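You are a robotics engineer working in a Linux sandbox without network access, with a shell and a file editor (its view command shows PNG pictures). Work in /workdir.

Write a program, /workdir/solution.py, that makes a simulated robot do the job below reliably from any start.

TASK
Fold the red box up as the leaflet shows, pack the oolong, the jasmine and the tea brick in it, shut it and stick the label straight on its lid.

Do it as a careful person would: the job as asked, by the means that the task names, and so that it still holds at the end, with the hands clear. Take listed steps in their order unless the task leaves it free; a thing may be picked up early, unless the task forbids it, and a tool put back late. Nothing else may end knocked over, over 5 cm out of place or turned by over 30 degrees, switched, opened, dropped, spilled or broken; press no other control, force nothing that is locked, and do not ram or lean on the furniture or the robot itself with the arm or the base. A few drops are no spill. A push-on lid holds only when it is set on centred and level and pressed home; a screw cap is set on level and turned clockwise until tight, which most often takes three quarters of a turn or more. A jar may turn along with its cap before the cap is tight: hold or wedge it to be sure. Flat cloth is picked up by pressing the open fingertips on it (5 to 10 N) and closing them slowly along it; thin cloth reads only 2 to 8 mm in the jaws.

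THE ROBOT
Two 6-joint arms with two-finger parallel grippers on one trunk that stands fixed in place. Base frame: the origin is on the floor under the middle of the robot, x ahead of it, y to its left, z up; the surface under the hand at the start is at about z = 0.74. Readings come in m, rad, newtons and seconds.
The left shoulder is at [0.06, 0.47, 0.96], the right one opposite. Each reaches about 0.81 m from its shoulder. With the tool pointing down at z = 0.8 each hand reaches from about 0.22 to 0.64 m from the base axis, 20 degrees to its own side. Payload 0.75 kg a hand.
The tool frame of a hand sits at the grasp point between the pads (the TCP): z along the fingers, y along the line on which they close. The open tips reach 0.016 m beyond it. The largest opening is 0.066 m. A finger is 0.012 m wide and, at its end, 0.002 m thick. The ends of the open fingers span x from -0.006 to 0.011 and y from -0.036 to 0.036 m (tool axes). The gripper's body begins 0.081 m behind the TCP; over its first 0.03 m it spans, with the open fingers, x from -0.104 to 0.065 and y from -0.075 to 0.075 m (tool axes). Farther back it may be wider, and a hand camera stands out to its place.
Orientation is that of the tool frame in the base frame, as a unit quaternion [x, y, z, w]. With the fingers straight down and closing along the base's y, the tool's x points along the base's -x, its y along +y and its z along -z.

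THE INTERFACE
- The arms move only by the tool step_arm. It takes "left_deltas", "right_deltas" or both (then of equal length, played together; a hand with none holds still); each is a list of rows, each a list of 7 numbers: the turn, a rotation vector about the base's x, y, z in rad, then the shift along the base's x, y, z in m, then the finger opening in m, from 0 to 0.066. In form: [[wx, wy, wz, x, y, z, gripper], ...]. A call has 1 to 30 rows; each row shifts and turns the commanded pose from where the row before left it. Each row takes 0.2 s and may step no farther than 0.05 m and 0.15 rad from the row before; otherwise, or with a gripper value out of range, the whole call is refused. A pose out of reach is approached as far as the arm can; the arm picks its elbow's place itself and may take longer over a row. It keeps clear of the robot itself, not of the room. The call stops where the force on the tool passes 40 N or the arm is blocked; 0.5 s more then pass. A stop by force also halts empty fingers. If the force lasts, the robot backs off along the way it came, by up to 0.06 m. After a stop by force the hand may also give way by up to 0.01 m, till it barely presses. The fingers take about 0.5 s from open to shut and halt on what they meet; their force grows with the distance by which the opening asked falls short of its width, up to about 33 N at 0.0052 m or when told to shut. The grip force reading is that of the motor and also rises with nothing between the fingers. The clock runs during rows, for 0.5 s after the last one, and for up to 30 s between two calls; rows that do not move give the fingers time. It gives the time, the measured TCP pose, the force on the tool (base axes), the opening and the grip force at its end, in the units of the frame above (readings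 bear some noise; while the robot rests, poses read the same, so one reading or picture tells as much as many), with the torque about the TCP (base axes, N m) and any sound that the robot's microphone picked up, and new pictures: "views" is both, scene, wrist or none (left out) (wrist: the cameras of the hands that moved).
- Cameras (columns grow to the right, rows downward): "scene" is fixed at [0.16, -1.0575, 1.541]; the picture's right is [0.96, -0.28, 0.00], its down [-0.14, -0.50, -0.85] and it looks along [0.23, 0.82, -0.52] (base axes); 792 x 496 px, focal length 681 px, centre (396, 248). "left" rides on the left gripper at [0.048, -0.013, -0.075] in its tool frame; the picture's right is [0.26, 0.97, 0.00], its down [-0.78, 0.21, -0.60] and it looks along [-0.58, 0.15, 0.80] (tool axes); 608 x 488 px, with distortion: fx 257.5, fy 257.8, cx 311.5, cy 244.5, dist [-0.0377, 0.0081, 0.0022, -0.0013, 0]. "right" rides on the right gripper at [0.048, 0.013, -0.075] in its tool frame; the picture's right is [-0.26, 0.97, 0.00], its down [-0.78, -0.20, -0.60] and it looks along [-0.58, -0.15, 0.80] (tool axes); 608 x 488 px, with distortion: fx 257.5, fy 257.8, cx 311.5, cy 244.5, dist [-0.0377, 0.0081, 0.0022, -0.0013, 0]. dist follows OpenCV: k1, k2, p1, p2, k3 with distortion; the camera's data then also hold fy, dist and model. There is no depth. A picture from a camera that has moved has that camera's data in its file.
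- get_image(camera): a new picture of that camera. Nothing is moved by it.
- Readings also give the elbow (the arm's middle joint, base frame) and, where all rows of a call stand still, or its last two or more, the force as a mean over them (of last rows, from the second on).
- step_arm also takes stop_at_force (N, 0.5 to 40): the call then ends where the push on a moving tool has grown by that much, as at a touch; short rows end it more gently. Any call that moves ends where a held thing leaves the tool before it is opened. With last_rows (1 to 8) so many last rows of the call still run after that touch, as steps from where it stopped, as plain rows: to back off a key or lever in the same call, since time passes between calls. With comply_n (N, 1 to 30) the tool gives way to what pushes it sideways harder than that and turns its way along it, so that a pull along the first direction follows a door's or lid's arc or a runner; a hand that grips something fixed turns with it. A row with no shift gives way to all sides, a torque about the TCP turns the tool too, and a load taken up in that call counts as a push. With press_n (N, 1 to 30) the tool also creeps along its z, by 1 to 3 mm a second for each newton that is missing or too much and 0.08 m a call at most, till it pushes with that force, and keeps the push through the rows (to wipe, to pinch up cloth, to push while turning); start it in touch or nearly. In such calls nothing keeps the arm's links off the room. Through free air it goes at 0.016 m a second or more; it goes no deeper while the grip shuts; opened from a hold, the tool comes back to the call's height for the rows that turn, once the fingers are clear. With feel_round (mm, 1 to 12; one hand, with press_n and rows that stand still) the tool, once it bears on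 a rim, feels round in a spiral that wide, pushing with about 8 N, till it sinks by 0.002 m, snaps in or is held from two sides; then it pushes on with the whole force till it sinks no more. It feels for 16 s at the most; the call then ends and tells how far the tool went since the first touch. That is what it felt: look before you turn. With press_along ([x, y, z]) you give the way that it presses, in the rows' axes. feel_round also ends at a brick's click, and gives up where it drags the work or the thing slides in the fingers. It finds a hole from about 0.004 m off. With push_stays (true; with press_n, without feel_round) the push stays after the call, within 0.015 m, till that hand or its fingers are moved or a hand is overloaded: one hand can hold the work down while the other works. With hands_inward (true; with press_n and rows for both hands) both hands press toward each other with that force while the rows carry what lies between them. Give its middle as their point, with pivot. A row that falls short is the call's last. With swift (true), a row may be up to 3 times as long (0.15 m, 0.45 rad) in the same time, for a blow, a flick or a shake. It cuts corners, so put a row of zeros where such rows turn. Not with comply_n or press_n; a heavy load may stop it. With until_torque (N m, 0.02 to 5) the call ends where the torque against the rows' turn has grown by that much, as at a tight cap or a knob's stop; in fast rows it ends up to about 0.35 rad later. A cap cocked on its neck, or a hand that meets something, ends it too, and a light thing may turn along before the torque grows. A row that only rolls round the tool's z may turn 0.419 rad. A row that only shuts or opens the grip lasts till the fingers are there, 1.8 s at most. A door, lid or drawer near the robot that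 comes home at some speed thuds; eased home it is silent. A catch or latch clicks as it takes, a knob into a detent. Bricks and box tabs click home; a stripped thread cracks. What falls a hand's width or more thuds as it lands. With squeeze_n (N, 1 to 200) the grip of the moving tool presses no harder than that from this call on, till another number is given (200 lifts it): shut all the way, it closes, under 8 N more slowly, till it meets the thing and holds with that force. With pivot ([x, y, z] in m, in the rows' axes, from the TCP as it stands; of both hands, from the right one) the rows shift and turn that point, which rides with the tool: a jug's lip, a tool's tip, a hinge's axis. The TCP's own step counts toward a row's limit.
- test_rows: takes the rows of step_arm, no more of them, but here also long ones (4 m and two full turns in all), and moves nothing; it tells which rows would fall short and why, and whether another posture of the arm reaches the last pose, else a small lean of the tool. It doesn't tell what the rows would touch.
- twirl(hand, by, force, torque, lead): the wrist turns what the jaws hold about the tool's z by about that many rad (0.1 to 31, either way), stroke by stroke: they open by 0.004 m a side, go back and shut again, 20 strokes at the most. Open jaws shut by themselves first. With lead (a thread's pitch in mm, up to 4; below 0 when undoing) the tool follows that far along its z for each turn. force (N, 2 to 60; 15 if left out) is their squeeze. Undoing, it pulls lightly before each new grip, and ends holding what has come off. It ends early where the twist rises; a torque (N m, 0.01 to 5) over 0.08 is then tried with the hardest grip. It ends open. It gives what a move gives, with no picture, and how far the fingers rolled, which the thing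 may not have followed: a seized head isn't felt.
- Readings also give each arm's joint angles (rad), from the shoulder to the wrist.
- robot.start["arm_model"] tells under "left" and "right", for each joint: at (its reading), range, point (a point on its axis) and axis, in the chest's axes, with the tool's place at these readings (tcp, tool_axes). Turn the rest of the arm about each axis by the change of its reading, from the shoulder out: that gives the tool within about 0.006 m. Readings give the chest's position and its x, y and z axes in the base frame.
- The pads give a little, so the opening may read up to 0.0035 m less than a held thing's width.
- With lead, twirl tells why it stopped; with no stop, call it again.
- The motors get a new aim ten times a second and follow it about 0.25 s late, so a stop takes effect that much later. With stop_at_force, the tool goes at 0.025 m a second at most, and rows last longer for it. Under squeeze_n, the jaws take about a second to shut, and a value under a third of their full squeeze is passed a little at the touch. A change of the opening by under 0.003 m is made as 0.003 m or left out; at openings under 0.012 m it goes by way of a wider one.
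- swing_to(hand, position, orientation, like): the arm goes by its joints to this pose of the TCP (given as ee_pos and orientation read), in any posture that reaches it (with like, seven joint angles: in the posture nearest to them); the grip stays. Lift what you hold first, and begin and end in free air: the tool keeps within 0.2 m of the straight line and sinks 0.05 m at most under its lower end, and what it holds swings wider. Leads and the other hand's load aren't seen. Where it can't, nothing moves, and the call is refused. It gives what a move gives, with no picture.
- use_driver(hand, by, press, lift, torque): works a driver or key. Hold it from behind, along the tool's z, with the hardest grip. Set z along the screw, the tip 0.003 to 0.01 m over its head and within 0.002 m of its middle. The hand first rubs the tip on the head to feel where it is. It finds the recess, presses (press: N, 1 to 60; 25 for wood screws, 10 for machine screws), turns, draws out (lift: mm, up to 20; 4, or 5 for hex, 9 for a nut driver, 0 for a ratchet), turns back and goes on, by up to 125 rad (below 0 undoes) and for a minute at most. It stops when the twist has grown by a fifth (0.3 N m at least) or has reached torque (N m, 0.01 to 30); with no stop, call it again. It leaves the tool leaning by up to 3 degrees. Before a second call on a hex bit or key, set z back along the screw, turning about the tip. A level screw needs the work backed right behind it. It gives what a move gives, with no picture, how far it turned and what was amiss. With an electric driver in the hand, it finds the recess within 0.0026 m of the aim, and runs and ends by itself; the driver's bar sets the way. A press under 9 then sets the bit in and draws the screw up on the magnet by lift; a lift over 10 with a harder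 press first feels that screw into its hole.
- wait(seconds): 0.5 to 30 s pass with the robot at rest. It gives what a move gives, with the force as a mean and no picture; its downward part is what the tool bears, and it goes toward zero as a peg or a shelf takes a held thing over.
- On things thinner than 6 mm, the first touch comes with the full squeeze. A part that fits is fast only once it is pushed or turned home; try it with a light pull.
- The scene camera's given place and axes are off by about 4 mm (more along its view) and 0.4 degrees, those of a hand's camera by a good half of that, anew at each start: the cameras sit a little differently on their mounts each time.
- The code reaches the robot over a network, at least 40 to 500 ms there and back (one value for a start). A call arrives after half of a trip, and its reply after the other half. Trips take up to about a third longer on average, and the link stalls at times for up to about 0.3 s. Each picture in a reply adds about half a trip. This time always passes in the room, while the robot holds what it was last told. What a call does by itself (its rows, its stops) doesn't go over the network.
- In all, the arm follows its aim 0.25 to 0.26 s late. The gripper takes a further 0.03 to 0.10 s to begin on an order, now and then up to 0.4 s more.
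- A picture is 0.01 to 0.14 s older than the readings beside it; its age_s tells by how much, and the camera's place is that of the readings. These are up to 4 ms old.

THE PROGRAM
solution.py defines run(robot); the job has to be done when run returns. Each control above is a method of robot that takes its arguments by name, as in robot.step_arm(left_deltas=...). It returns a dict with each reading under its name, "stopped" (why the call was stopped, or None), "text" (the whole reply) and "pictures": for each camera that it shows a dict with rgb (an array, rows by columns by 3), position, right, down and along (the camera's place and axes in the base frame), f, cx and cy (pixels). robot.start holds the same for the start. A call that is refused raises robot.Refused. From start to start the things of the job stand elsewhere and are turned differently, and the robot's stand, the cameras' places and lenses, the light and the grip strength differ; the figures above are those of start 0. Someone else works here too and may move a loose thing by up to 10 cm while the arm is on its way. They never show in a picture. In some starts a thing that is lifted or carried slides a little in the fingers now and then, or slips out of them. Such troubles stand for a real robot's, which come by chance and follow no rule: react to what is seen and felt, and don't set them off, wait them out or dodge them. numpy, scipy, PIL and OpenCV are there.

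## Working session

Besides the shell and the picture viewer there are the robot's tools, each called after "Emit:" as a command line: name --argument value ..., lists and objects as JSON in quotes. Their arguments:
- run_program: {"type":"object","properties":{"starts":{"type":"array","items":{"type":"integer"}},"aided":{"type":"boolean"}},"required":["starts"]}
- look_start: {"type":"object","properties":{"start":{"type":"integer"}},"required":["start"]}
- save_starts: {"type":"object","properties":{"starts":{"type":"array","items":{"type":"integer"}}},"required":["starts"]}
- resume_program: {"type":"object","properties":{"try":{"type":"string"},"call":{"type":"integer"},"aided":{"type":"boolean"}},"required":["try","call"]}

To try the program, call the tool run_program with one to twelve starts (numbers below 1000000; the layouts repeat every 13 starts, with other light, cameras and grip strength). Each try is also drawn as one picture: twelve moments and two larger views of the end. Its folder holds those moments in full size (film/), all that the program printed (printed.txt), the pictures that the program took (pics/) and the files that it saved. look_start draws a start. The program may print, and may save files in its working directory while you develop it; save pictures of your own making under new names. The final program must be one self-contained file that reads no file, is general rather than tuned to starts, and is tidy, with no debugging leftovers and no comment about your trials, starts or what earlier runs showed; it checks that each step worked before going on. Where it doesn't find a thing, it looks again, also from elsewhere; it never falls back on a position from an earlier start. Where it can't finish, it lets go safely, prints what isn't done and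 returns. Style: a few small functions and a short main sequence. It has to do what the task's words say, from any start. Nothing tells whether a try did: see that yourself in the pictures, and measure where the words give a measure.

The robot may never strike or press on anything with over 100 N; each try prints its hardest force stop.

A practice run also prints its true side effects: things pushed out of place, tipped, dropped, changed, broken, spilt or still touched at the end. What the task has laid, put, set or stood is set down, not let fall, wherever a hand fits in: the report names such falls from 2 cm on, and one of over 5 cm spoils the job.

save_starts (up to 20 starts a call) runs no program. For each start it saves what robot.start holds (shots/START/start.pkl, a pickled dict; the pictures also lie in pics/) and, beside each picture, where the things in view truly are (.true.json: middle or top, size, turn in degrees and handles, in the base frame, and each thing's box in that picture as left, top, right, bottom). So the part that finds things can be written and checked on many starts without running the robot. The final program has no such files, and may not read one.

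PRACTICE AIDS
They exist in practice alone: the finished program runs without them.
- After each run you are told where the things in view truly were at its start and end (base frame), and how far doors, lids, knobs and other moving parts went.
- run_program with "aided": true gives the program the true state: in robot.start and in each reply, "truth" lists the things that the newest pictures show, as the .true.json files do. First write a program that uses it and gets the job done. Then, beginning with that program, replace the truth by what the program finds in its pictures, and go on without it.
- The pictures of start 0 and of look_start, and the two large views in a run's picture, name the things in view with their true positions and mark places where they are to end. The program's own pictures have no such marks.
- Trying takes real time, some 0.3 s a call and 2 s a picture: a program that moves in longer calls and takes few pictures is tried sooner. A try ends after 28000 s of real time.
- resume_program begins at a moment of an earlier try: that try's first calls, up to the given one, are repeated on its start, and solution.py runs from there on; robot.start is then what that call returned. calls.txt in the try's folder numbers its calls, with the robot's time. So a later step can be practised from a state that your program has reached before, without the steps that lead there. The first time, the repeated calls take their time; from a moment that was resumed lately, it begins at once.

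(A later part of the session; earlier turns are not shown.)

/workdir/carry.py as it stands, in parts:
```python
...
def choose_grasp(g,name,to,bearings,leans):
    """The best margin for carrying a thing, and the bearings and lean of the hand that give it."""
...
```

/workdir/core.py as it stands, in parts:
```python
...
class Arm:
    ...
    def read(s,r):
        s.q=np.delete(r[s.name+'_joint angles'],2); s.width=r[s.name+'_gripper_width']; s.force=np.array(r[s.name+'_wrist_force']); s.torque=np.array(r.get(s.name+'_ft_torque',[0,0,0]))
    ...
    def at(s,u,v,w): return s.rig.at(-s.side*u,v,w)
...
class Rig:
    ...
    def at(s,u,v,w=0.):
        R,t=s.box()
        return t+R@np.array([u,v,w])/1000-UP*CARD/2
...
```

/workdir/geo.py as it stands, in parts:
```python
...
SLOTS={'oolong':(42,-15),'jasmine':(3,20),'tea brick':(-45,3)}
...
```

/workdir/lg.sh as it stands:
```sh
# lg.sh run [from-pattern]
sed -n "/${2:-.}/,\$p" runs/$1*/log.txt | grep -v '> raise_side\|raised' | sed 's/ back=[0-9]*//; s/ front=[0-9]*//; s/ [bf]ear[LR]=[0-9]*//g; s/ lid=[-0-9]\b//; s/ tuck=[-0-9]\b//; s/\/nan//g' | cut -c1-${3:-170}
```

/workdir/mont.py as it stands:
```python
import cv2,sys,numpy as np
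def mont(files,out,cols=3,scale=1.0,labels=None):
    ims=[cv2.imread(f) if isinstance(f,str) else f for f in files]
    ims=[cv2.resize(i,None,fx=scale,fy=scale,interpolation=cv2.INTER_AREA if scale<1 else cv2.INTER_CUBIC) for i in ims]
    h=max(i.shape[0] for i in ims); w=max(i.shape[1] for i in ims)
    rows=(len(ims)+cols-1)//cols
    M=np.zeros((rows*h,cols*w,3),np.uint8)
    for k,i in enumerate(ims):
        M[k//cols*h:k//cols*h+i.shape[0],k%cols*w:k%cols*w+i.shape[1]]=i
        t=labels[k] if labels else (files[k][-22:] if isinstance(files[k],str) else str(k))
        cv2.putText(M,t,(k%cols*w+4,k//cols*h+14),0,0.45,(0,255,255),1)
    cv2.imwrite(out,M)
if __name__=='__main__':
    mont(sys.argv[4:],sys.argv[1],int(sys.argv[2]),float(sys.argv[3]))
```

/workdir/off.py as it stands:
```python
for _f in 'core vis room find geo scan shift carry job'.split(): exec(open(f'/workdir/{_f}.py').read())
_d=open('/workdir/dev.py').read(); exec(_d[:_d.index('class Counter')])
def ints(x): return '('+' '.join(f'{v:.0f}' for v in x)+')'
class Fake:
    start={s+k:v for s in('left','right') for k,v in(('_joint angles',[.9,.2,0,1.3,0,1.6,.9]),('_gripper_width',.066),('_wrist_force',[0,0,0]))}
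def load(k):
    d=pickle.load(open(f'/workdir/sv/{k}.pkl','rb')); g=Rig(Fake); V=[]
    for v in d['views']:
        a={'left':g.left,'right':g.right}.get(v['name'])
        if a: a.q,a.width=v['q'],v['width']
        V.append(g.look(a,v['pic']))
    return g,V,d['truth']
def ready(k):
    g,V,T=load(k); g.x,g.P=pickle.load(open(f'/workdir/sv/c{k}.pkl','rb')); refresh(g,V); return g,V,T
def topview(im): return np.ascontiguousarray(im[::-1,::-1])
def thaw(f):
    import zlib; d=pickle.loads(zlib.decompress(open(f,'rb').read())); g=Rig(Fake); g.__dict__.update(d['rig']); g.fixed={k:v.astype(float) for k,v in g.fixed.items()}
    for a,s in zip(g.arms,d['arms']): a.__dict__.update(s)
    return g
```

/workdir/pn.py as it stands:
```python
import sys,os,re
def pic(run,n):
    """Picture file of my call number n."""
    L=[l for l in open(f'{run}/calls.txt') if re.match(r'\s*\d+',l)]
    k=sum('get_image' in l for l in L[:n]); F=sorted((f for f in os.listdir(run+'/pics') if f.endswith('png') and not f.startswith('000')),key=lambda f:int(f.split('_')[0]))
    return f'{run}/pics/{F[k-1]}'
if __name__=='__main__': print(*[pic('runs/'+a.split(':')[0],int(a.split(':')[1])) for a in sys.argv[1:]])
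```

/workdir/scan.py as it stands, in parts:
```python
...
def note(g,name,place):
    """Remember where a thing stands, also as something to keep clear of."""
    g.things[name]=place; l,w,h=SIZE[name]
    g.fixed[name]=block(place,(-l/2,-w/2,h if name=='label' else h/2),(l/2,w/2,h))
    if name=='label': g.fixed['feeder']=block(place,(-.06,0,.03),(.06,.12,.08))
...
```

View /workdir/v/a.png

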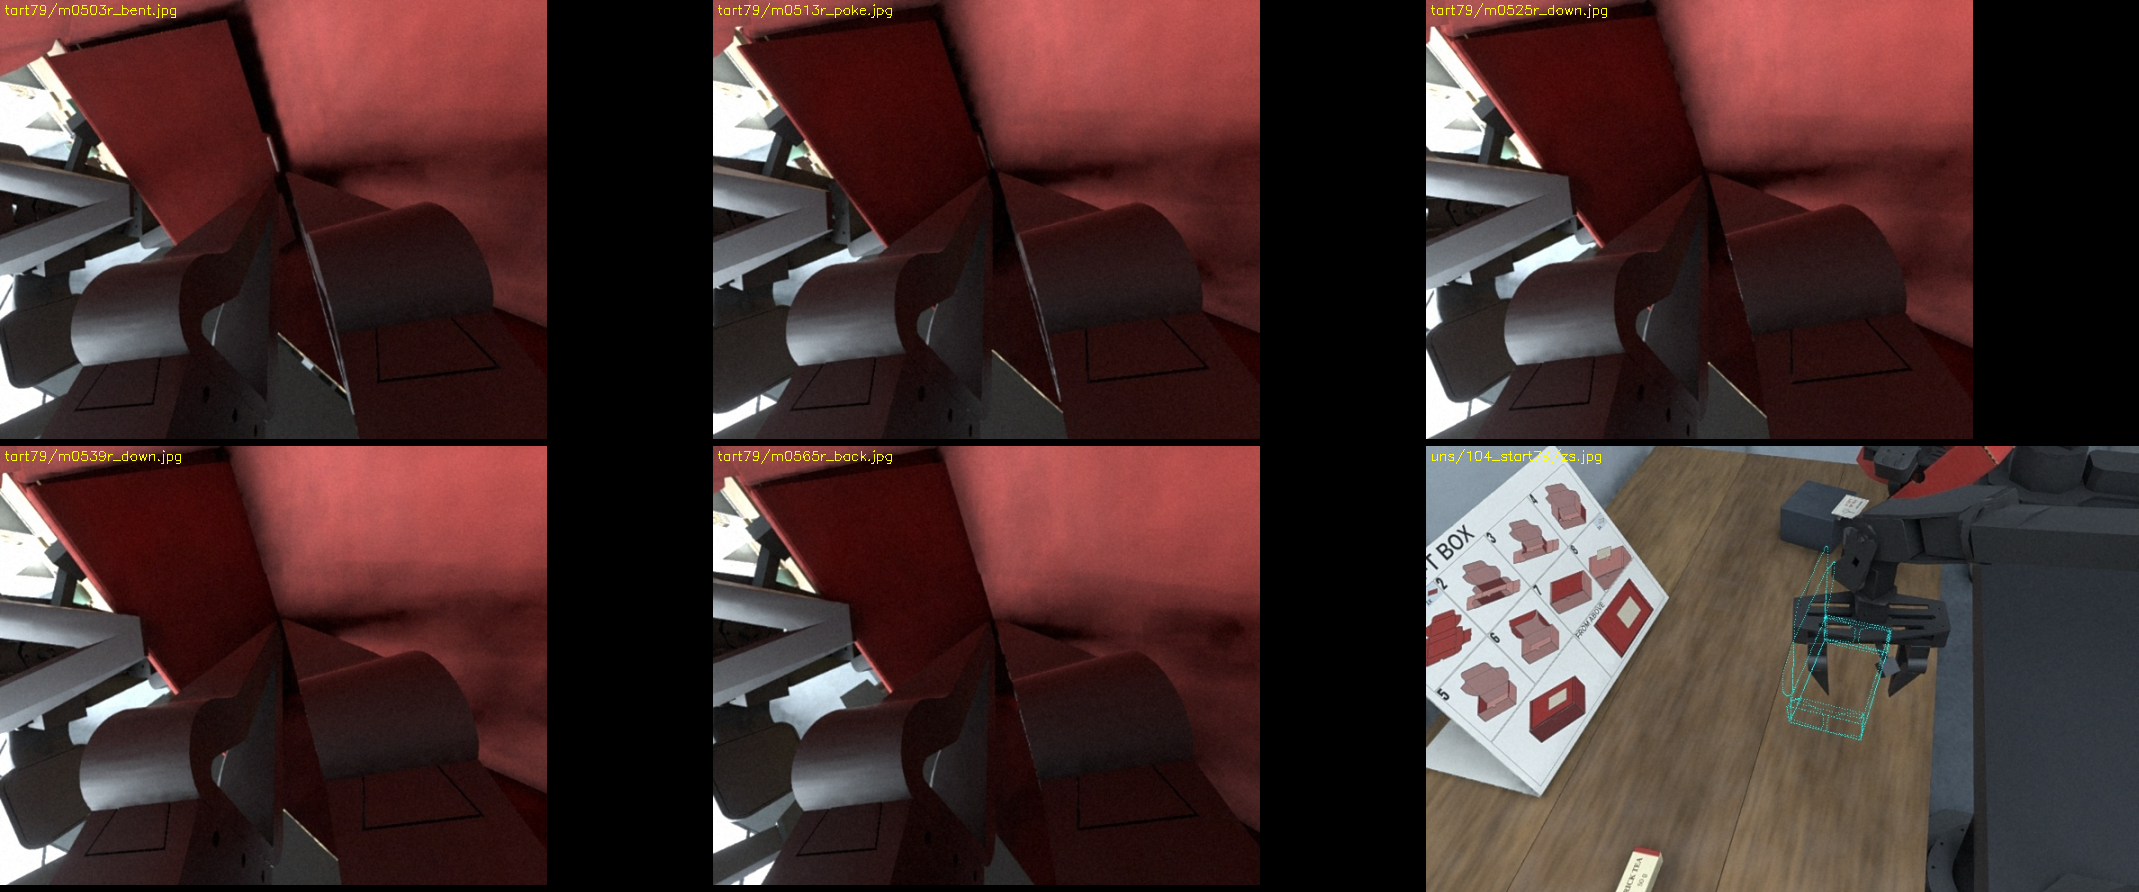

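```bash
cd /workdir; d=runs/104_start82; ls $d/m03* $d/m051*; python3 pn.py 104_start82:386 104_start82:505; python3 mont.py v/a.png 3 0.9 $d/m038[0-5]r_raised.jpg $(python3 pn.py 104_start82:386) $d/m0392r_fork.jpg $(python3 pn.py 104_start82:505) $d/m0510r_fork.jpg runs/104_start84/m*r_fork.jpg; grep -h '\* raised\|\* fork' runs/104*/log.txt | sed 's/ back=[0-9]*//; s/ front=[0-9]*//; s/ [bf]ear[LR]=[0-9]*//g'| cut -c1-170 | head -64
```

```text
runs/104_start82/m0309l_fearL.jpg
runs/104_start82/m0342r_bearR.jpg
runs/104_start82/m0357r_fearR.jpg
runs/104_start82/m0381r_raised.jpg
runs/104_start82/m0392r_fork.jpg
runs/104_start82/m0510r_fork.jpg
runs/104_start82/pics/435_right.png runs/104_start82/pics/558_right.png
406  * raised innerR=21 outerR=86 box(366 38 -93) err(2 -3 -0) l(-67 49 89)e(-3 -3 1)w1.9 r(95 -20 80)e(2 0 0)w1.9
416  * fork innerR=100 topR=13 box(366 42 -95) err(-1 -7 1) l(-71 53 88)e(-6 -2 1)w1.9 r(86 -4 44)e(-1 3 5)w44.8
480  * raised innerL=21 outerL=86 topR=93 box(365 43 -98) err(4 -2 0) l(-95 -20 80)e(-3 2 0)w1.9 r(66 48 88)e(1 -3 1)w1.9
492  * fork innerL=99 topL=15 topR=93 box(364 43 -97) err(3 -0 -1) l(-88 -4 43)e(-1 3 4)w45.8 r(68 49 88)e(1 -3 0)w1.9
370  * raised innerR=25 outerR=82 box(367 36 -93) err(4 -2 -0) l(-71 50 86)e(-3 -2 -1)w2.0 r(89 -18 86)e(1 2 6)w2.3
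383  * fork innerR=99 topR=10 box(365 36 -94) err(4 -2 1) l(-70 50 87)e(-2 -3 -1)w2.0 r(85 -4 45)e(-2 3 6)w44.6
447  * raised innerL=20 outerL=86 topR=93 box(367 33 -98) err(2 3 -0) l(-94 -19 79)e(-4 2 -1)w2.0 r(70 54 87)e(3 3 -1)w2.0
459  * fork innerL=96 topL=16 topR=93 box(366 32 -97) err(4 2 -0) l(-91 -4 43)e(-4 3 4)w45.2 r(70 51 87)e(4 2 -1)w2.0
365  * raised innerR=28 outerR=80 box(370 40 -94) err(0 -5 0) l(-72 49 88)e(-4 -1 0)w2.0 r(90 -19 88)e(0 3 8)w2.2
376  * fork innerR=102 topR=10 box(370 39 -94) err(-0 -3 0) l(-71 49 87)e(-5 -1 -1)w2.0 r(85 -4 45)e(-2 4 6)w44.9
452  * raised innerL=20 outerL=86 topR=94 box(370 33 -94) err(-1 -0 -0) l(-97 -19 79)e(-4 0 -1)w2.0 r(65 52 88)e(1 -0 -0)w2.0
465  * fork innerL=96 topL=18 topR=94 box(368 31 -93) err(-2 1 -0) l(-90 -3 42)e(-3 4 3)w46.1 r(66 52 87)e(2 -1 -1)w2.0
410  * raised innerR=20 box(362 61 -94) err(5 -1 1) l(-64 52 88)e(-3 -2 0)w1.9 r(94 -22 80)e(-1 -0 0)w1.9
420  * fork innerR=98 topR=14 box(360 66 -96) err(5 -6 2) l(-69 53 88)e(-6 -0 1)w2.1 r(87 -4 44)e(-0 3 4)w45.8
485  * raised innerL=21 outerL=87 topR=94 box(362 67 -98) err(9 -3 -0) l(-92 -24 81)e(-3 -0 0)w1.9 r(67 45 92)e(-2 -3 4)w1.9
496  * fork innerL=99 innerR=86 topL=14 topR=93 box(361 65 -98) err(10 -1 1) l(-90 -2 43)e(-3 5 4)w44.7 r(69 45 91)e(-0 -2 3)w1.9
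365  * raised innerR=20 outerR=87 box(361 39 -95) err(2 -2 1) l(-71 53 86)e(-4 -3 -2)w1.9 r(90 -15 79)e(-0 0 -1)w1.9
377  * fork innerR=84 lid=3 topR=15 box(359 42 -96) err(1 -5 1) l(-74 55 86)e(-5 -3 -2)w1.9 r(83 -4 45)e(-3 3 6)w45.9
459  * raised innerL=18 lid=2 topR=93 box(366 36 -94) err(4 1 0) l(-93 -20 79)e(-2 -1 -1)w1.9 r(66 54 90)e(-0 1 2)w1.9
471  * fork innerL=98 topL=14 topR=93 box(366 34 -94) err(4 3 1) l(-90 -4 42)e(-3 3 3)w46.0 r(66 53 90)e(-0 1 2)w1.9
361  * raised innerR=22 outerR=85 box(356 37 -94) err(-1 -5 0) l(-69 52 86)e(-3 -3 -1)w2.0 r(93 -17 79)e(2 -1 -1)w2.0
373  * fork innerR=100 topR=12 box(355 39 -95) err(-3 -7 0) l(-72 54 86)e(-4 -3 -2)w2.0 r(84 -5 44)e(-3 2 5)w45.9
452  * raised innerL=16 innerR=86 topR=93 box(359 32 -94) err(-2 0 -1) l(-92 -19 77)e(-3 -0 -3)w2.0 r(69 55 89)e(1 0 1)w2.0
462  * fork innerL=96 innerR=86 topL=17 topR=93 box(357 30 -93) err(-1 2 -1) l(-88 -5 42)e(-1 2 3)w46.1 r(71 53 86)e(2 -2 -1)w2.0
382  * raised innerR=54 outerR=58 topR=8 box(366 42 -96) err(-3 -5 1) l(-72 55 86)e(-7 -1 -2)w1.9 r(100 -13 84)e(6 1 4)w3.5
393  * fork innerR=-43 outerR=72 topR=-10 box(367 44 -97) err(-4 -4 1) l(-71 54 86)e(-9 -1 -2)w1.9 r(89 -9 34)e(2 -2 -5)w44.3
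511  * fork innerR=-57 topR=-13 box(367 36 -96) err(2 -2 1) l(-68 49 87)e(-5 0 -1)w1.9 r(86 -9 40)e(-1 -2 1)w45.6
627  * fork innerR=-61 topR=-11 box(366 33 -95) err(3 -1 0) l(-66 48 88)e(-6 -2 -0)w1.9 r(86 -7 42)e(-0 -0 2)w45.6
745  * fork innerR=-61 topR=-11 box(368 39 -95) err(5 -1 -0) l(-65 47 87)e(-4 -0 -0)w1.9 r(88 -6 42)e(1 1 3)w44.3
871  * fork innerR=-55 outerR=83 topR=-10 box(367 42 -96) err(3 -4 1) l(-69 48 87)e(-5 -2 -1)w1.9 r(86 -7 40)e(-0 -0 1)w44.3
992  * fork innerR=-61 topR=-11 box(361 43 -96) err(4 -1 1) l(-65 51 88)e(-6 -4 -0)w1.9 r(87 -6 42)e(0 1 2)w45.4
1111  * fork innerR=-61 topR=-10 box(362 38 -96) err(4 -0 1) l(-65 49 87)e(-5 -3 -1)w1.9 r(87 -7 41)e(0 0 2)w45.1
1231  * fork innerR=-61 topR=-10 box(364 39 -97) err(3 -1 2) l(-67 51 88)e(-5 -1 -0)w1.9 r(85 -6 41)e(-2 1 2)w45.6
419  * raised innerR=22 outerR=85 box(368 40 -94) err(-2 -4 -0) l(-69 50 87)e(-2 -3 -1)w1.8 r(92 -20 81)e(1 -0 1)w1.8
430  * fork innerR=99 topR=12 box(367 42 -95) err(-4 -6 0) l(-70 51 87)e(-3 -4 -1)w1.8 r(86 -5 44)e(-1 2 4)w45.4
507  * raised innerL=18 innerR=86 topR=93 box(372 36 -93) err(-2 -2 -0) l(-94 -19 79)e(-2 1 -1)w1.8 r(69 52 88)e(2 1 1)w1.8
520  * fork innerL=96 innerR=86 topL=18 topR=93 box(371 33 -92) err(-1 0 -0) l(-89 -4 42)e(-2 3 3)w45.0 r(69 51 89)e(3 2 1)w1.8
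427  * raised innerR=23 outerR=85 box(382 39 -94) err(-4 -2 1) l(-68 52 87)e(-3 -2 -0)w1.9 r(93 -17 85)e(1 2 4)w1.9
437  * fork innerR=99 topR=11 box(382 42 -95) err(-5 -5 1) l(-71 53 87)e(-6 -0 -0)w1.9 r(87 -3 43)e(0 4 4)w45.1
500  * raised innerL=19 innerR=85 outerL=87 topR=94 box(383 44 -98) err(-1 -0 0) l(-93 -19 79)e(-3 2 -1)w1.9 r(68 49 87)e(1 -2 -1)w1.9
512  * fork innerL=98 topL=16 topR=94 box(381 43 -97) err(-1 1 0) l(-89 -3 43)e(-2 4 4)w45.8 r(69 50 86)e(1 -3 -1)w1.9
393  * raised innerR=19 outerR=87 box(362 40 -94) err(3 -1 1) l(-71 52 88)e(-4 -2 -0)w1.8 r(89 -17 81)e(-2 1 1)w1.8
403  * fork innerR=97 topR=13 box(358 42 -95) err(5 -4 1) l(-73 51 86)e(-5 -4 -1)w1.8 r(83 -5 45)e(-3 2 5)w45.2
483  * raised innerL=23 innerR=86 outerL=84 topR=93 box(363 32 -94) err(4 2 0) l(-96 -17 81)e(-3 1 1)w1.8 r(66 52 87)e(1 -1 -1)w1.8
496  * fork innerL=99 innerR=86 topL=14 topR=93 box(362 30 -93) err(3 5 0) l(-89 -2 41)e(-2 5 2)w45.2 r(68 54 87)e(1 0 -1)w1.8
363  * raised innerR=20 outerR=86 box(365 38 -94) err(-2 -4 -0) l(-70 54 87)e(-3 -3 -1)w1.8 r(93 -12 80)e(2 2 -0)w1.8
373  * fork innerR=69 lid=3 topR=19 box(361 41 -95) err(-3 -8 -0) l(-75 56 86)e(-5 -4 -2)w1.8 r(83 -4 48)e(-3 3 8)w44.2
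433  * raised innerL=15 topR=93 box(362 42 -99) err(-0 -4 1) tilt2 l(-93 -19 78)e(-3 -1 -2)w1.8 r(67 52 88)e(-0 -2 1)w1.8
444  * fork innerL=95 topL=17 topR=93 box(359 38 -98) err(2 1 0) l(-89 -3 42)e(-2 4 2)w45.1 r(69 51 88)e(0 -2 -0)w1.8
```

View /workdir/v/a.png

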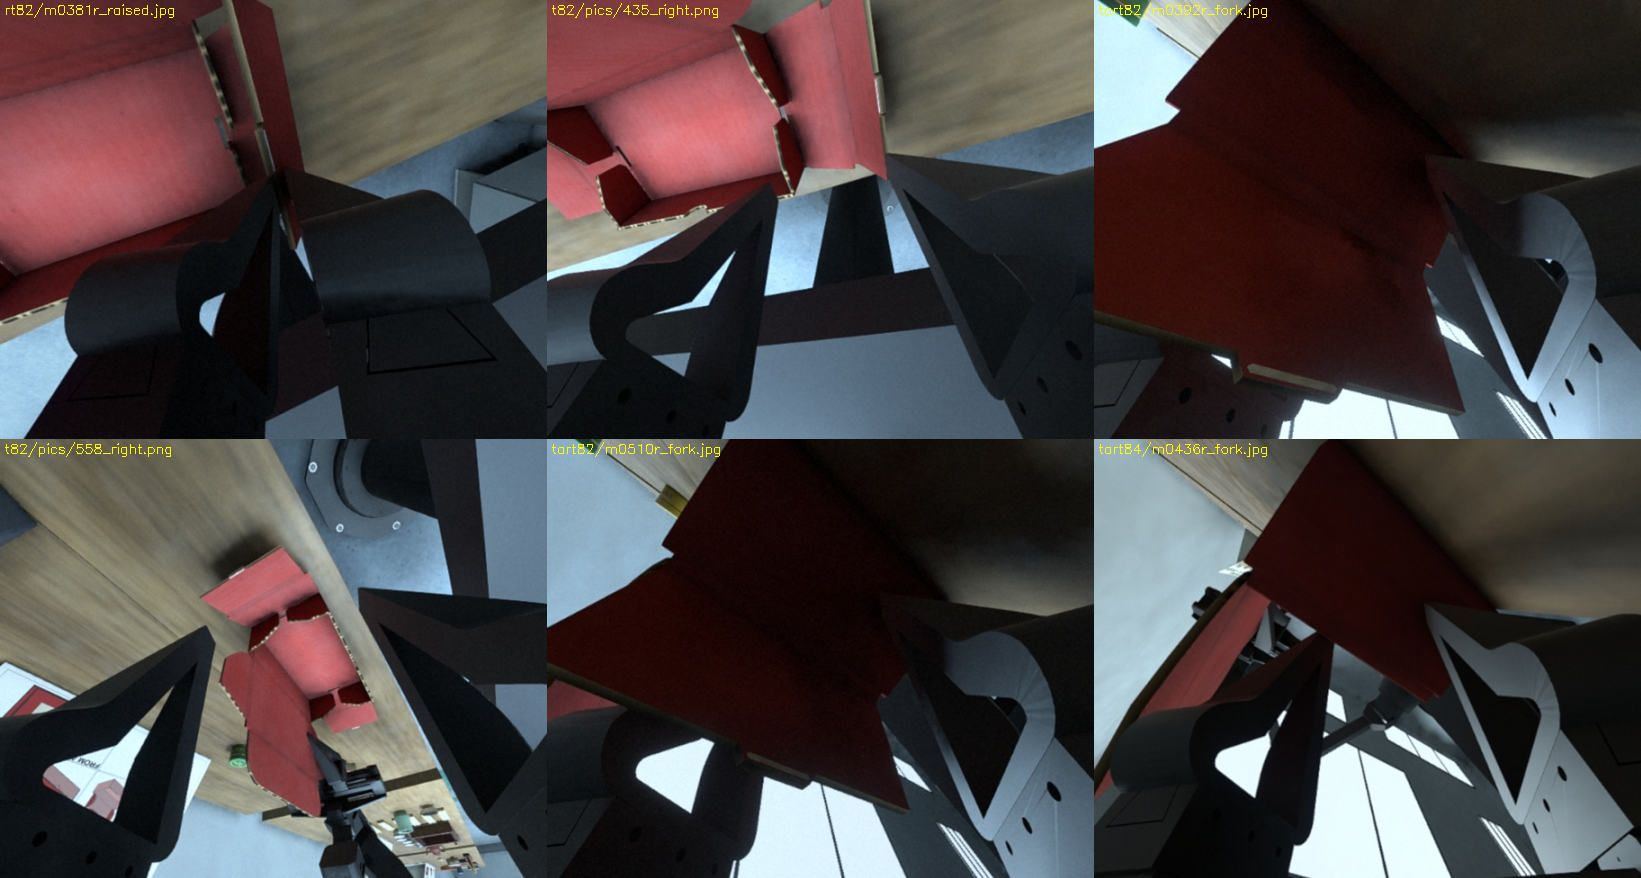

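```bash
cd /workdir; cp job.py geo.py find.py vis.py carry.py core.py bak2/ 2>/dev/null; cat > solution.py <<'E'
import cv2, numpy as np
def run(robot):
    for c in ('right','scene'):
        r=robot.get_image(camera=c); cv2.imwrite(f'now_{c}.jpg',np.asarray(r['pictures'][c]['rgb'])[...,::-1])
        print([t for t in r['truth'] if t['name']=='label'],r.get('right_ee_pos'),r.get('right_gripper_width'))
    print(robot.start['text'][:600])
E
```

```text
(no output)
```

Emit:
resume_program --try "runs/104_start83" --call 793 --aided true

```text
start 83: the program ran to its end; ended at 1599 s after 2 calls; force stops 0; side effects: gift label is still touched; picture: runs/105_start83/film.png
truly, at the start (base frame, m): red box middle [0.554, -0.016, 0.741], turned 90.0 degrees; oolong middle [0.499, 0.287, 0.758], turned -98.0 degrees; red box inside top [0.55, -0.016, 0.743], turned 90.0 degrees; jasmine middle [0.47, 0.379, 0.758], turned -46.0 degrees; tea brick middle [0.354, 0.27, 0.751], turned 40.0 degrees; red box tuck flap middle [0.33, -0.015, 0.741], turned to -0.0 degrees (shut 90.0, open 0.0); red box left lid wing middle [0.401, -0.116, 0.741], turned to 0.0 degrees (shut 90.0, open 0.0); red box lid middle [0.402, -0.016, 0.741], turned to -0.0 degrees (shut 90.0, open 0.0); red box right lid wing middle [0.401, 0.085, 0.741], turned to 0.0 degrees (shut 90.0, open 0.0); red box right back ear middle [0.479, 0.096, 0.741], turned to 0.0 degrees (shut 90.0, open 0.0); red box left back ear middle [0.478, -0.128, 0.741], turned to 0.0 degrees (shut 90.0, open 0.0); red box back wall middle [0.477, -0.016, 0.741], turned to -0.0 degrees (shut 90.0, open 0.0); red box right inner wall middle [0.555, 0.16, 0.741], turned to 0.0 degrees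 (shut 90.0, open 0.0); red box right wall top middle [0.555, 0.132, 0.741], turned to -0.0 degrees (shut 90.0, open 0.0); red box right outer wall middle [0.555, 0.103, 0.741], turned to -0.0 degrees (shut 90.0, open 0.0); red box left outer wall middle [0.554, -0.135, 0.741], turned to -0.0 degrees (shut 90.0, open 0.0)
truly, at the end (base frame, m): red box middle [0.358, 0.033, 0.741], turned -95.0 degrees; oolong middle [0.342, -0.015, 0.761], turned 174.0 degrees; red box inside top [0.362, 0.033, 0.743], turned -95.0 degrees; jasmine middle [0.384, 0.025, 0.761], turned -103.0 degrees; tea brick middle [0.367, 0.078, 0.754], turned -5.0 degrees; label middle [0.402, -0.364, 0.821], turned -84.0 degrees; label feeder middle [0.471, -0.357, 0.777], turned -83.0 degrees; red box left wall top middle [0.366, 0.123, 0.792], turned to 92.2 degrees (shut 90.0, open 0.0); red box left outer wall middle [0.366, 0.127, 0.767], turned to 89.5 degrees (shut 90.0, open 0.0); red box left lid wing middle [0.365, 0.112, 0.772], turned to 98.4 degrees (shut 90.0, open 0.0); red box left inner wall middle [0.365, 0.119, 0.768], turned to 86.9 degrees (shut 90.0, open 0.0); red box left back ear middle [0.394, 0.121, 0.765], turned to 89.4 degrees (shut 90.0, open 0.0); red box lid middle [0.359, 0.033, 0.79], turned to 91.2 degrees (shut 90.0, open 0.0); red box front wall middle [0.307, 0.037, 0.767], turned to 89.1 degrees (shut 90.0, open 0.0); red box tuck flap middle [0.31, 0.037, 0.766], turned to 88.3 degrees (shut 90.0, open 0.0); red box back wall middle [0.409, 0.029, 0.767], turned to 91.4 degrees (shut 90.0, open 0.0)
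truly, parts that move: red box tuck flap turns from 90 (shut) to 0 (open) degrees: -0 at the start, -0 to 122.7 on the way, 88.3 at the end; red box left lid wing turns from 90 (shut) to 0 (open) degrees: 0 at the start, 0 to 166.7 on the way, 98.4 at the end; red box lid turns from 90 (shut) to 0 (open) degrees: -0 at the start, -0.8 to 91.2 on the way, 91.2 at the end; red box right lid wing turns from 90 (shut) to 0 (open) degrees: 0 at the start, 0 to 164.7 on the way, 97.8 at the end; red box right back ear turns from 90 (shut) to 0 (open) degrees: 0 at the start, -9.5 to 144.6 on the way, 89.4 at the end; red box left back ear turns from 90 (shut) to 0 (open) degrees: 0 at the start, -24.3 to 152.5 on the way, 89.4 at the end; red box back wall turns from 90 (shut) to 0 (open) degrees: -0 at the start, -0.1 to 142.8 on the way, 91.4 at the end; red box right inner wall turns from 90 (shut) to 0 (open) degrees: 0 at the start, 0 to 137.6 on the way, 87.6 at the end
[{'name': 'label', 'centre': [0.402, -0.364, 0.82], 'size': [0.074, 0.046, 0.0], 'yaw': -84.0, 'tilt': 12, 'foot_top_z': [0.815, 0.826]}] None None
[{'name': 'label', 'centre': [0.402, -0.364, 0.821], 'size': [0.074, 0.046, 0.0], 'yaw': -84.0, 'tilt': 12, 'foot_top_z': [0.815, 0.826]}] None None
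t: 1598.6
left_ee_pos: [0.3358, 0.2151, 0.9481]
left_orientation: [0.634, 0.771, -0.048, 0.036]
left_wrist_force: [3.2, -1.2, -1.7]
left_ft_torque: [-0.01, -0.02, 0.01]
left_gripper_width: 0.0645
left_finger_force: 0.1
left_joint angles: [0.695, 0.073, 0.0, 1.868, 0.106, 1.133, -0.723]
left_elbow: [0.1221, 0.418, 1.255]
right_ee_pos: [0.3643, -0.3694, 0.8276]
right_orientation: [0.575, 0.672, 0.34, 0.32]
right_wrist_force: [3.9, 1.0, -11.0]
right_ft_torque: [0.04, -0.24, 0.01]
right_gripper_width: 0.0
right_finger_force: 28.7
right_joint angles: [0.534, 0.234, 0.0, 2.789, -2.677, 0.864, -1.682
```

Emit:
resume_program --try "runs/104_start83" --call 794 --aided true

```text
start 83: the program ran to its end; ended at 1602 s after 2 calls; force stops 0; side effects: gift label is still touched; picture: runs/106_start83/film.png
truly, at the start (base frame, m): red box middle [0.554, -0.016, 0.741], turned 90.0 degrees; oolong middle [0.499, 0.287, 0.758], turned -98.0 degrees; red box inside top [0.55, -0.016, 0.743], turned 90.0 degrees; jasmine middle [0.47, 0.379, 0.758], turned -46.0 degrees; tea brick middle [0.354, 0.27, 0.751], turned 40.0 degrees; red box tuck flap middle [0.33, -0.015, 0.741], turned to -0.0 degrees (shut 90.0, open 0.0); red box left lid wing middle [0.401, -0.116, 0.741], turned to 0.0 degrees (shut 90.0, open 0.0); red box lid middle [0.402, -0.016, 0.741], turned to -0.0 degrees (shut 90.0, open 0.0); red box right lid wing middle [0.401, 0.085, 0.741], turned to 0.0 degrees (shut 90.0, open 0.0); red box right back ear middle [0.479, 0.096, 0.741], turned to 0.0 degrees (shut 90.0, open 0.0); red box left back ear middle [0.478, -0.128, 0.741], turned to 0.0 degrees (shut 90.0, open 0.0); red box back wall middle [0.477, -0.016,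 0.741], turned to -0.0 degrees (shut 90.0, open 0.0); red box right inner wall middle [0.555, 0.16, 0.741], turned to 0.0 degrees (shut 90.0, open 0.0); red box right wall top middle [0.555, 0.132, 0.741], turned to -0.0 degrees (shut 90.0, open 0.0); red box right outer wall middle [0.555, 0.103, 0.741], turned to -0.0 degrees (shut 90.0, open 0.0); red box left outer wall middle [0.554, -0.135, 0.741], turned to -0.0 degrees (shut 90.0, open 0.0)
truly, at the end (base frame, m): label middle [0.375, -0.366, 0.854], turned -84.0 degrees; label feeder middle [0.471, -0.357, 0.777], turned -83.0 degrees; red box left wall top middle [0.366, 0.123, 0.792], turned to 92.2 degrees (shut 90.0, open 0.0); red box left outer wall middle [0.366, 0.127, 0.767], turned to 89.5 degrees (shut 90.0, open 0.0); red box left lid wing middle [0.365, 0.112, 0.772], turned to 98.4 degrees (shut 90.0, open 0.0); red box lid middle [0.359, 0.033, 0.79], turned to 91.2 degrees (shut 90.0, open 0.0); red box front wall middle [0.307, 0.037, 0.767], turned to 89.1 degrees (shut 90.0, open 0.0); red box tuck flap middle [0.31, 0.037, 0.766], turned to 88.3 degrees (shut 90.0, open 0.0); red box back wall middle [0.409, 0.029, 0.767], turned to 91.4 degrees (shut 90.0, open 0.0); red box right wall top middle [0.351, -0.057, 0.792], turned to 91.6 degrees (shut 90.0, open 0.0); red box right inner wall middle [0.352, -0.053, 0.768], turned to 87.6 degrees (shut 90.0, open 0.0); red box right outer wall middle [0.351, -0.06, 0.767], turned to 89.4 degrees (shut 90.0, open 0.0)
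truly, parts that move: red box tuck flap turns from 90 (shut) to 0 (open) degrees: -0 at the start, -0 to 88.3 on the way, 88.3 at the end; red box left lid wing turns from 90 (shut) to 0 (open) degrees: 0 at the start, 0 to 98.4 on the way, 98.4 at the end; red box lid turns from 90 (shut) to 0 (open) degrees: -0 at the start, -0 to 91.2 on the way, 91.2 at the end; red box right lid wing turns from 90 (shut) to 0 (open) degrees: 0 at the start, 0 to 0 on the way, 0 at the end; red box right back ear turns from 90 (shut) to 0 (open) degrees: 0 at the start, 0 to 0 on the way, 0 at the end; red box left back ear turns from 90 (shut) to 0 (open) degrees: 0 at the start, 0 to 0 on the way, 0 at the end; red box back wall turns from 90 (shut) to 0 (open) degrees: -0 at the start, -0 to 91.4 on the way, 91.4 at the end; red box right inner wall turns from 90 (shut) to 0 (open) degrees: 0 at the start, 0 to 87.6 on the way, 87.6 at the end
[{'name': 'label', 'centre': [0.375, -0.366, 0.854], 'size': [0.074, 0.046, 0.0], 'yaw': -84.0, 'tilt': 18, 'foot_top_z': [0.845, 0.862]}] None None
[{'name': 'label', 'centre': [0.375, -0.366, 0.854], 'size': [0.074, 0.046, 0.0], 'yaw': -84.0, 'tilt': 18, 'foot_top_z': [0.846, 0.862]}] None None
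t: 1600.8
left_ee_pos: [0.3358, 0.2151, 0.9484]
left_orientation: [0.634, 0.771, -0.048, 0.036]
left_wrist_force: [3.1, -1.1, -1.6]
left_ft_torque: [-0.01, -0.02, 0.01]
left_gripper_width: 0.0645
left_finger_force: 0.1
left_joint angles: [0.695, 0.072, 0.0, 1.868, 0.106, 1.133, -0.723]
left_elbow: [0.1221, 0.418, 1.255]
right_ee_pos: [0.333, -0.3708, 0.8629]
right_orientation: [0.573, 0.672, 0.342, 0.321]
right_wrist_force: [3.3, 5.1, -8.5]
right_ft_torque: [0.01, -0.34, -0.14]
right_gripper_width: 0.0
right_finger_force: 28.4
right_joint angles: [0.642, -0.037, 0.0, 2.883, -2.463, 0.733, -1.8
```

```bash
cd /workdir; python3 mont.py v/a.png 2 1.3 runs/105_start83/now_right.jpg runs/106_start83/now_right.jpg
```

```text
(no output)
```

View /workdir/v/a.png

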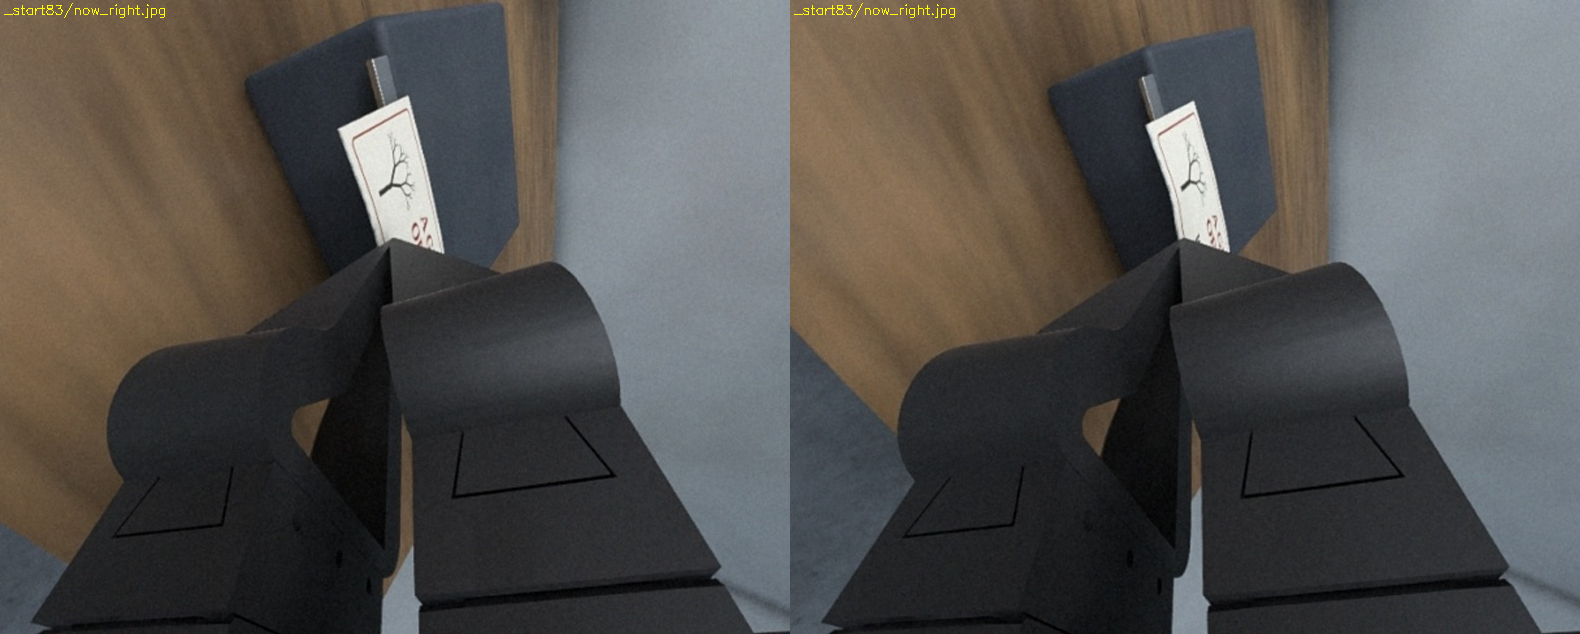

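```bash
cd /workdir; python3 - <<'E'
import glob,cv2,numpy as np
T=[]
for d in sorted(glob.glob('runs/10[0-4]_*')+glob.glob('runs/099_*')):
    f=sorted(glob.glob(d+'/m*l_labelover.jpg'))
    if f:
        im=cv2.imread(f[0]); im=cv2.resize(im[60:260,190:430],None,fx=1.3,fy=1.3); cv2.putText(im,d[5:],(2,12),0,.45,(0,255,255)); T.append(im)
T=T[-24:]
while len(T)%6: T.append(T[0]*0)
cv2.imwrite('v/a.png',np.vstack([np.hstack(T[i:i+6]) for i in range(0,len(T),6)]))
E
```

```text
(no output)
```

View /workdir/v/a.png

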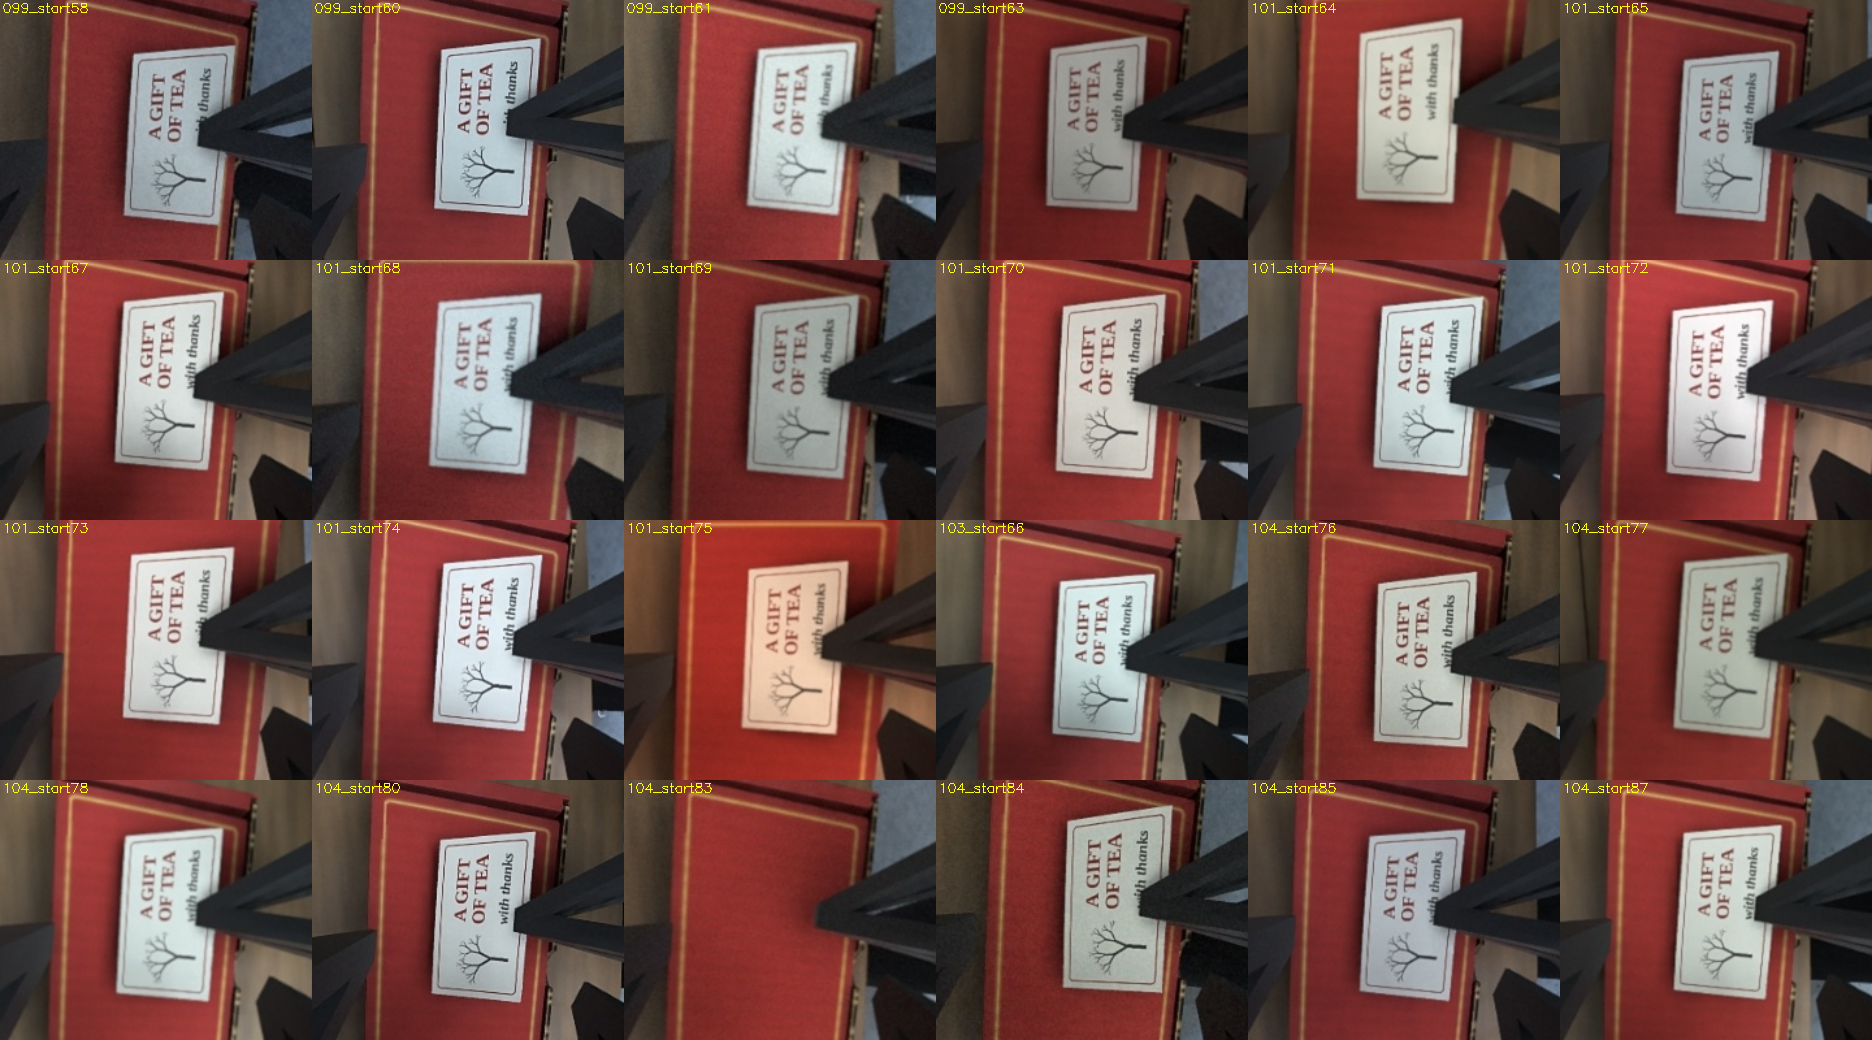

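```bash
cd /workdir
cat > t1.py <<'E'
exec(open('off.py').read())
import time
g=thaw('runs/104_start81/ck_6.pkl'); g.x[36:]=.354,.024,np.radians(-90)
for n in ('oolong','tea brick'): g.fixed.pop(n)
for box in ((.354,.024,-90),(.38,.045,-99),(.35,.05,-90)):
    g.x[36:]=box[0],box[1],np.radians(box[2]); print(box)
    for x in (.5,.45,.4,.35,.3):
        row=[]
        for y in (.55,.5,.45,.4,.35,.3):
            note(g,'jasmine',np.array([x,y,0.])); t=time.time()
            m,gr=choose_grasp(g,'jasmine',g.at(*SLOTS['jasmine']),[g.x[38]-np.pi/2],(20,25)); row.append(f'{m:4.0f}/{np.degrees(gr[0]):3.0f}{"w" if gr[3] else " "}')
        print(x,*row,round(time.time()-t,1))
E
timeout 550 python3 t1.py
```

```text
(0.354, 0.024, -90)
0.5    4/240     4/240     4/240     4/220     4/220     4/220  0.3
0.45    4/260     4/260     4/240     4/240     4/220     4/220  0.3
0.4    4/260     4/260     4/240     4/240     4/220     4/220  0.3
0.35    4/280     4/260     4/260     4/240     4/240     4/220  0.3
0.3    4/280w    4/260w    4/260w    4/260w    4/260w    4/260w 0.4
(0.38, 0.045, -99)
0.5    6/240     6/240     6/240     6/220     6/220     6/220  0.3
0.45    6/260     6/260     6/240     6/240     6/220     6/220  0.3
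0.4    6/260     6/260     6/240     6/240     6/220     6/220  0.3
0.35    6/280     6/260     6/260     6/240     6/240     6/220  0.3
0.3    6/280     6/260     6/260     6/260     6/260     6/260  0.4
(0.35, 0.05, -90)
0.5   -0/240    -0/240    -0/240    -0/220    -0/220    -0/200  0.3
0.45   -0/260    -0/260    -0/240    -0/240    -0/220    -0/220  0.3
0.4   -0/260    -0/260    -0/240    -0/240    -0/220    -0/240  0.3
0.35   -0/280    -0/260    -0/260    -0/240    -0/240    -0/220  0.3
0.3   -0/280w   -0/260w   -0/260w   -0/260w   -0/260w   -0/240w 0.4
```

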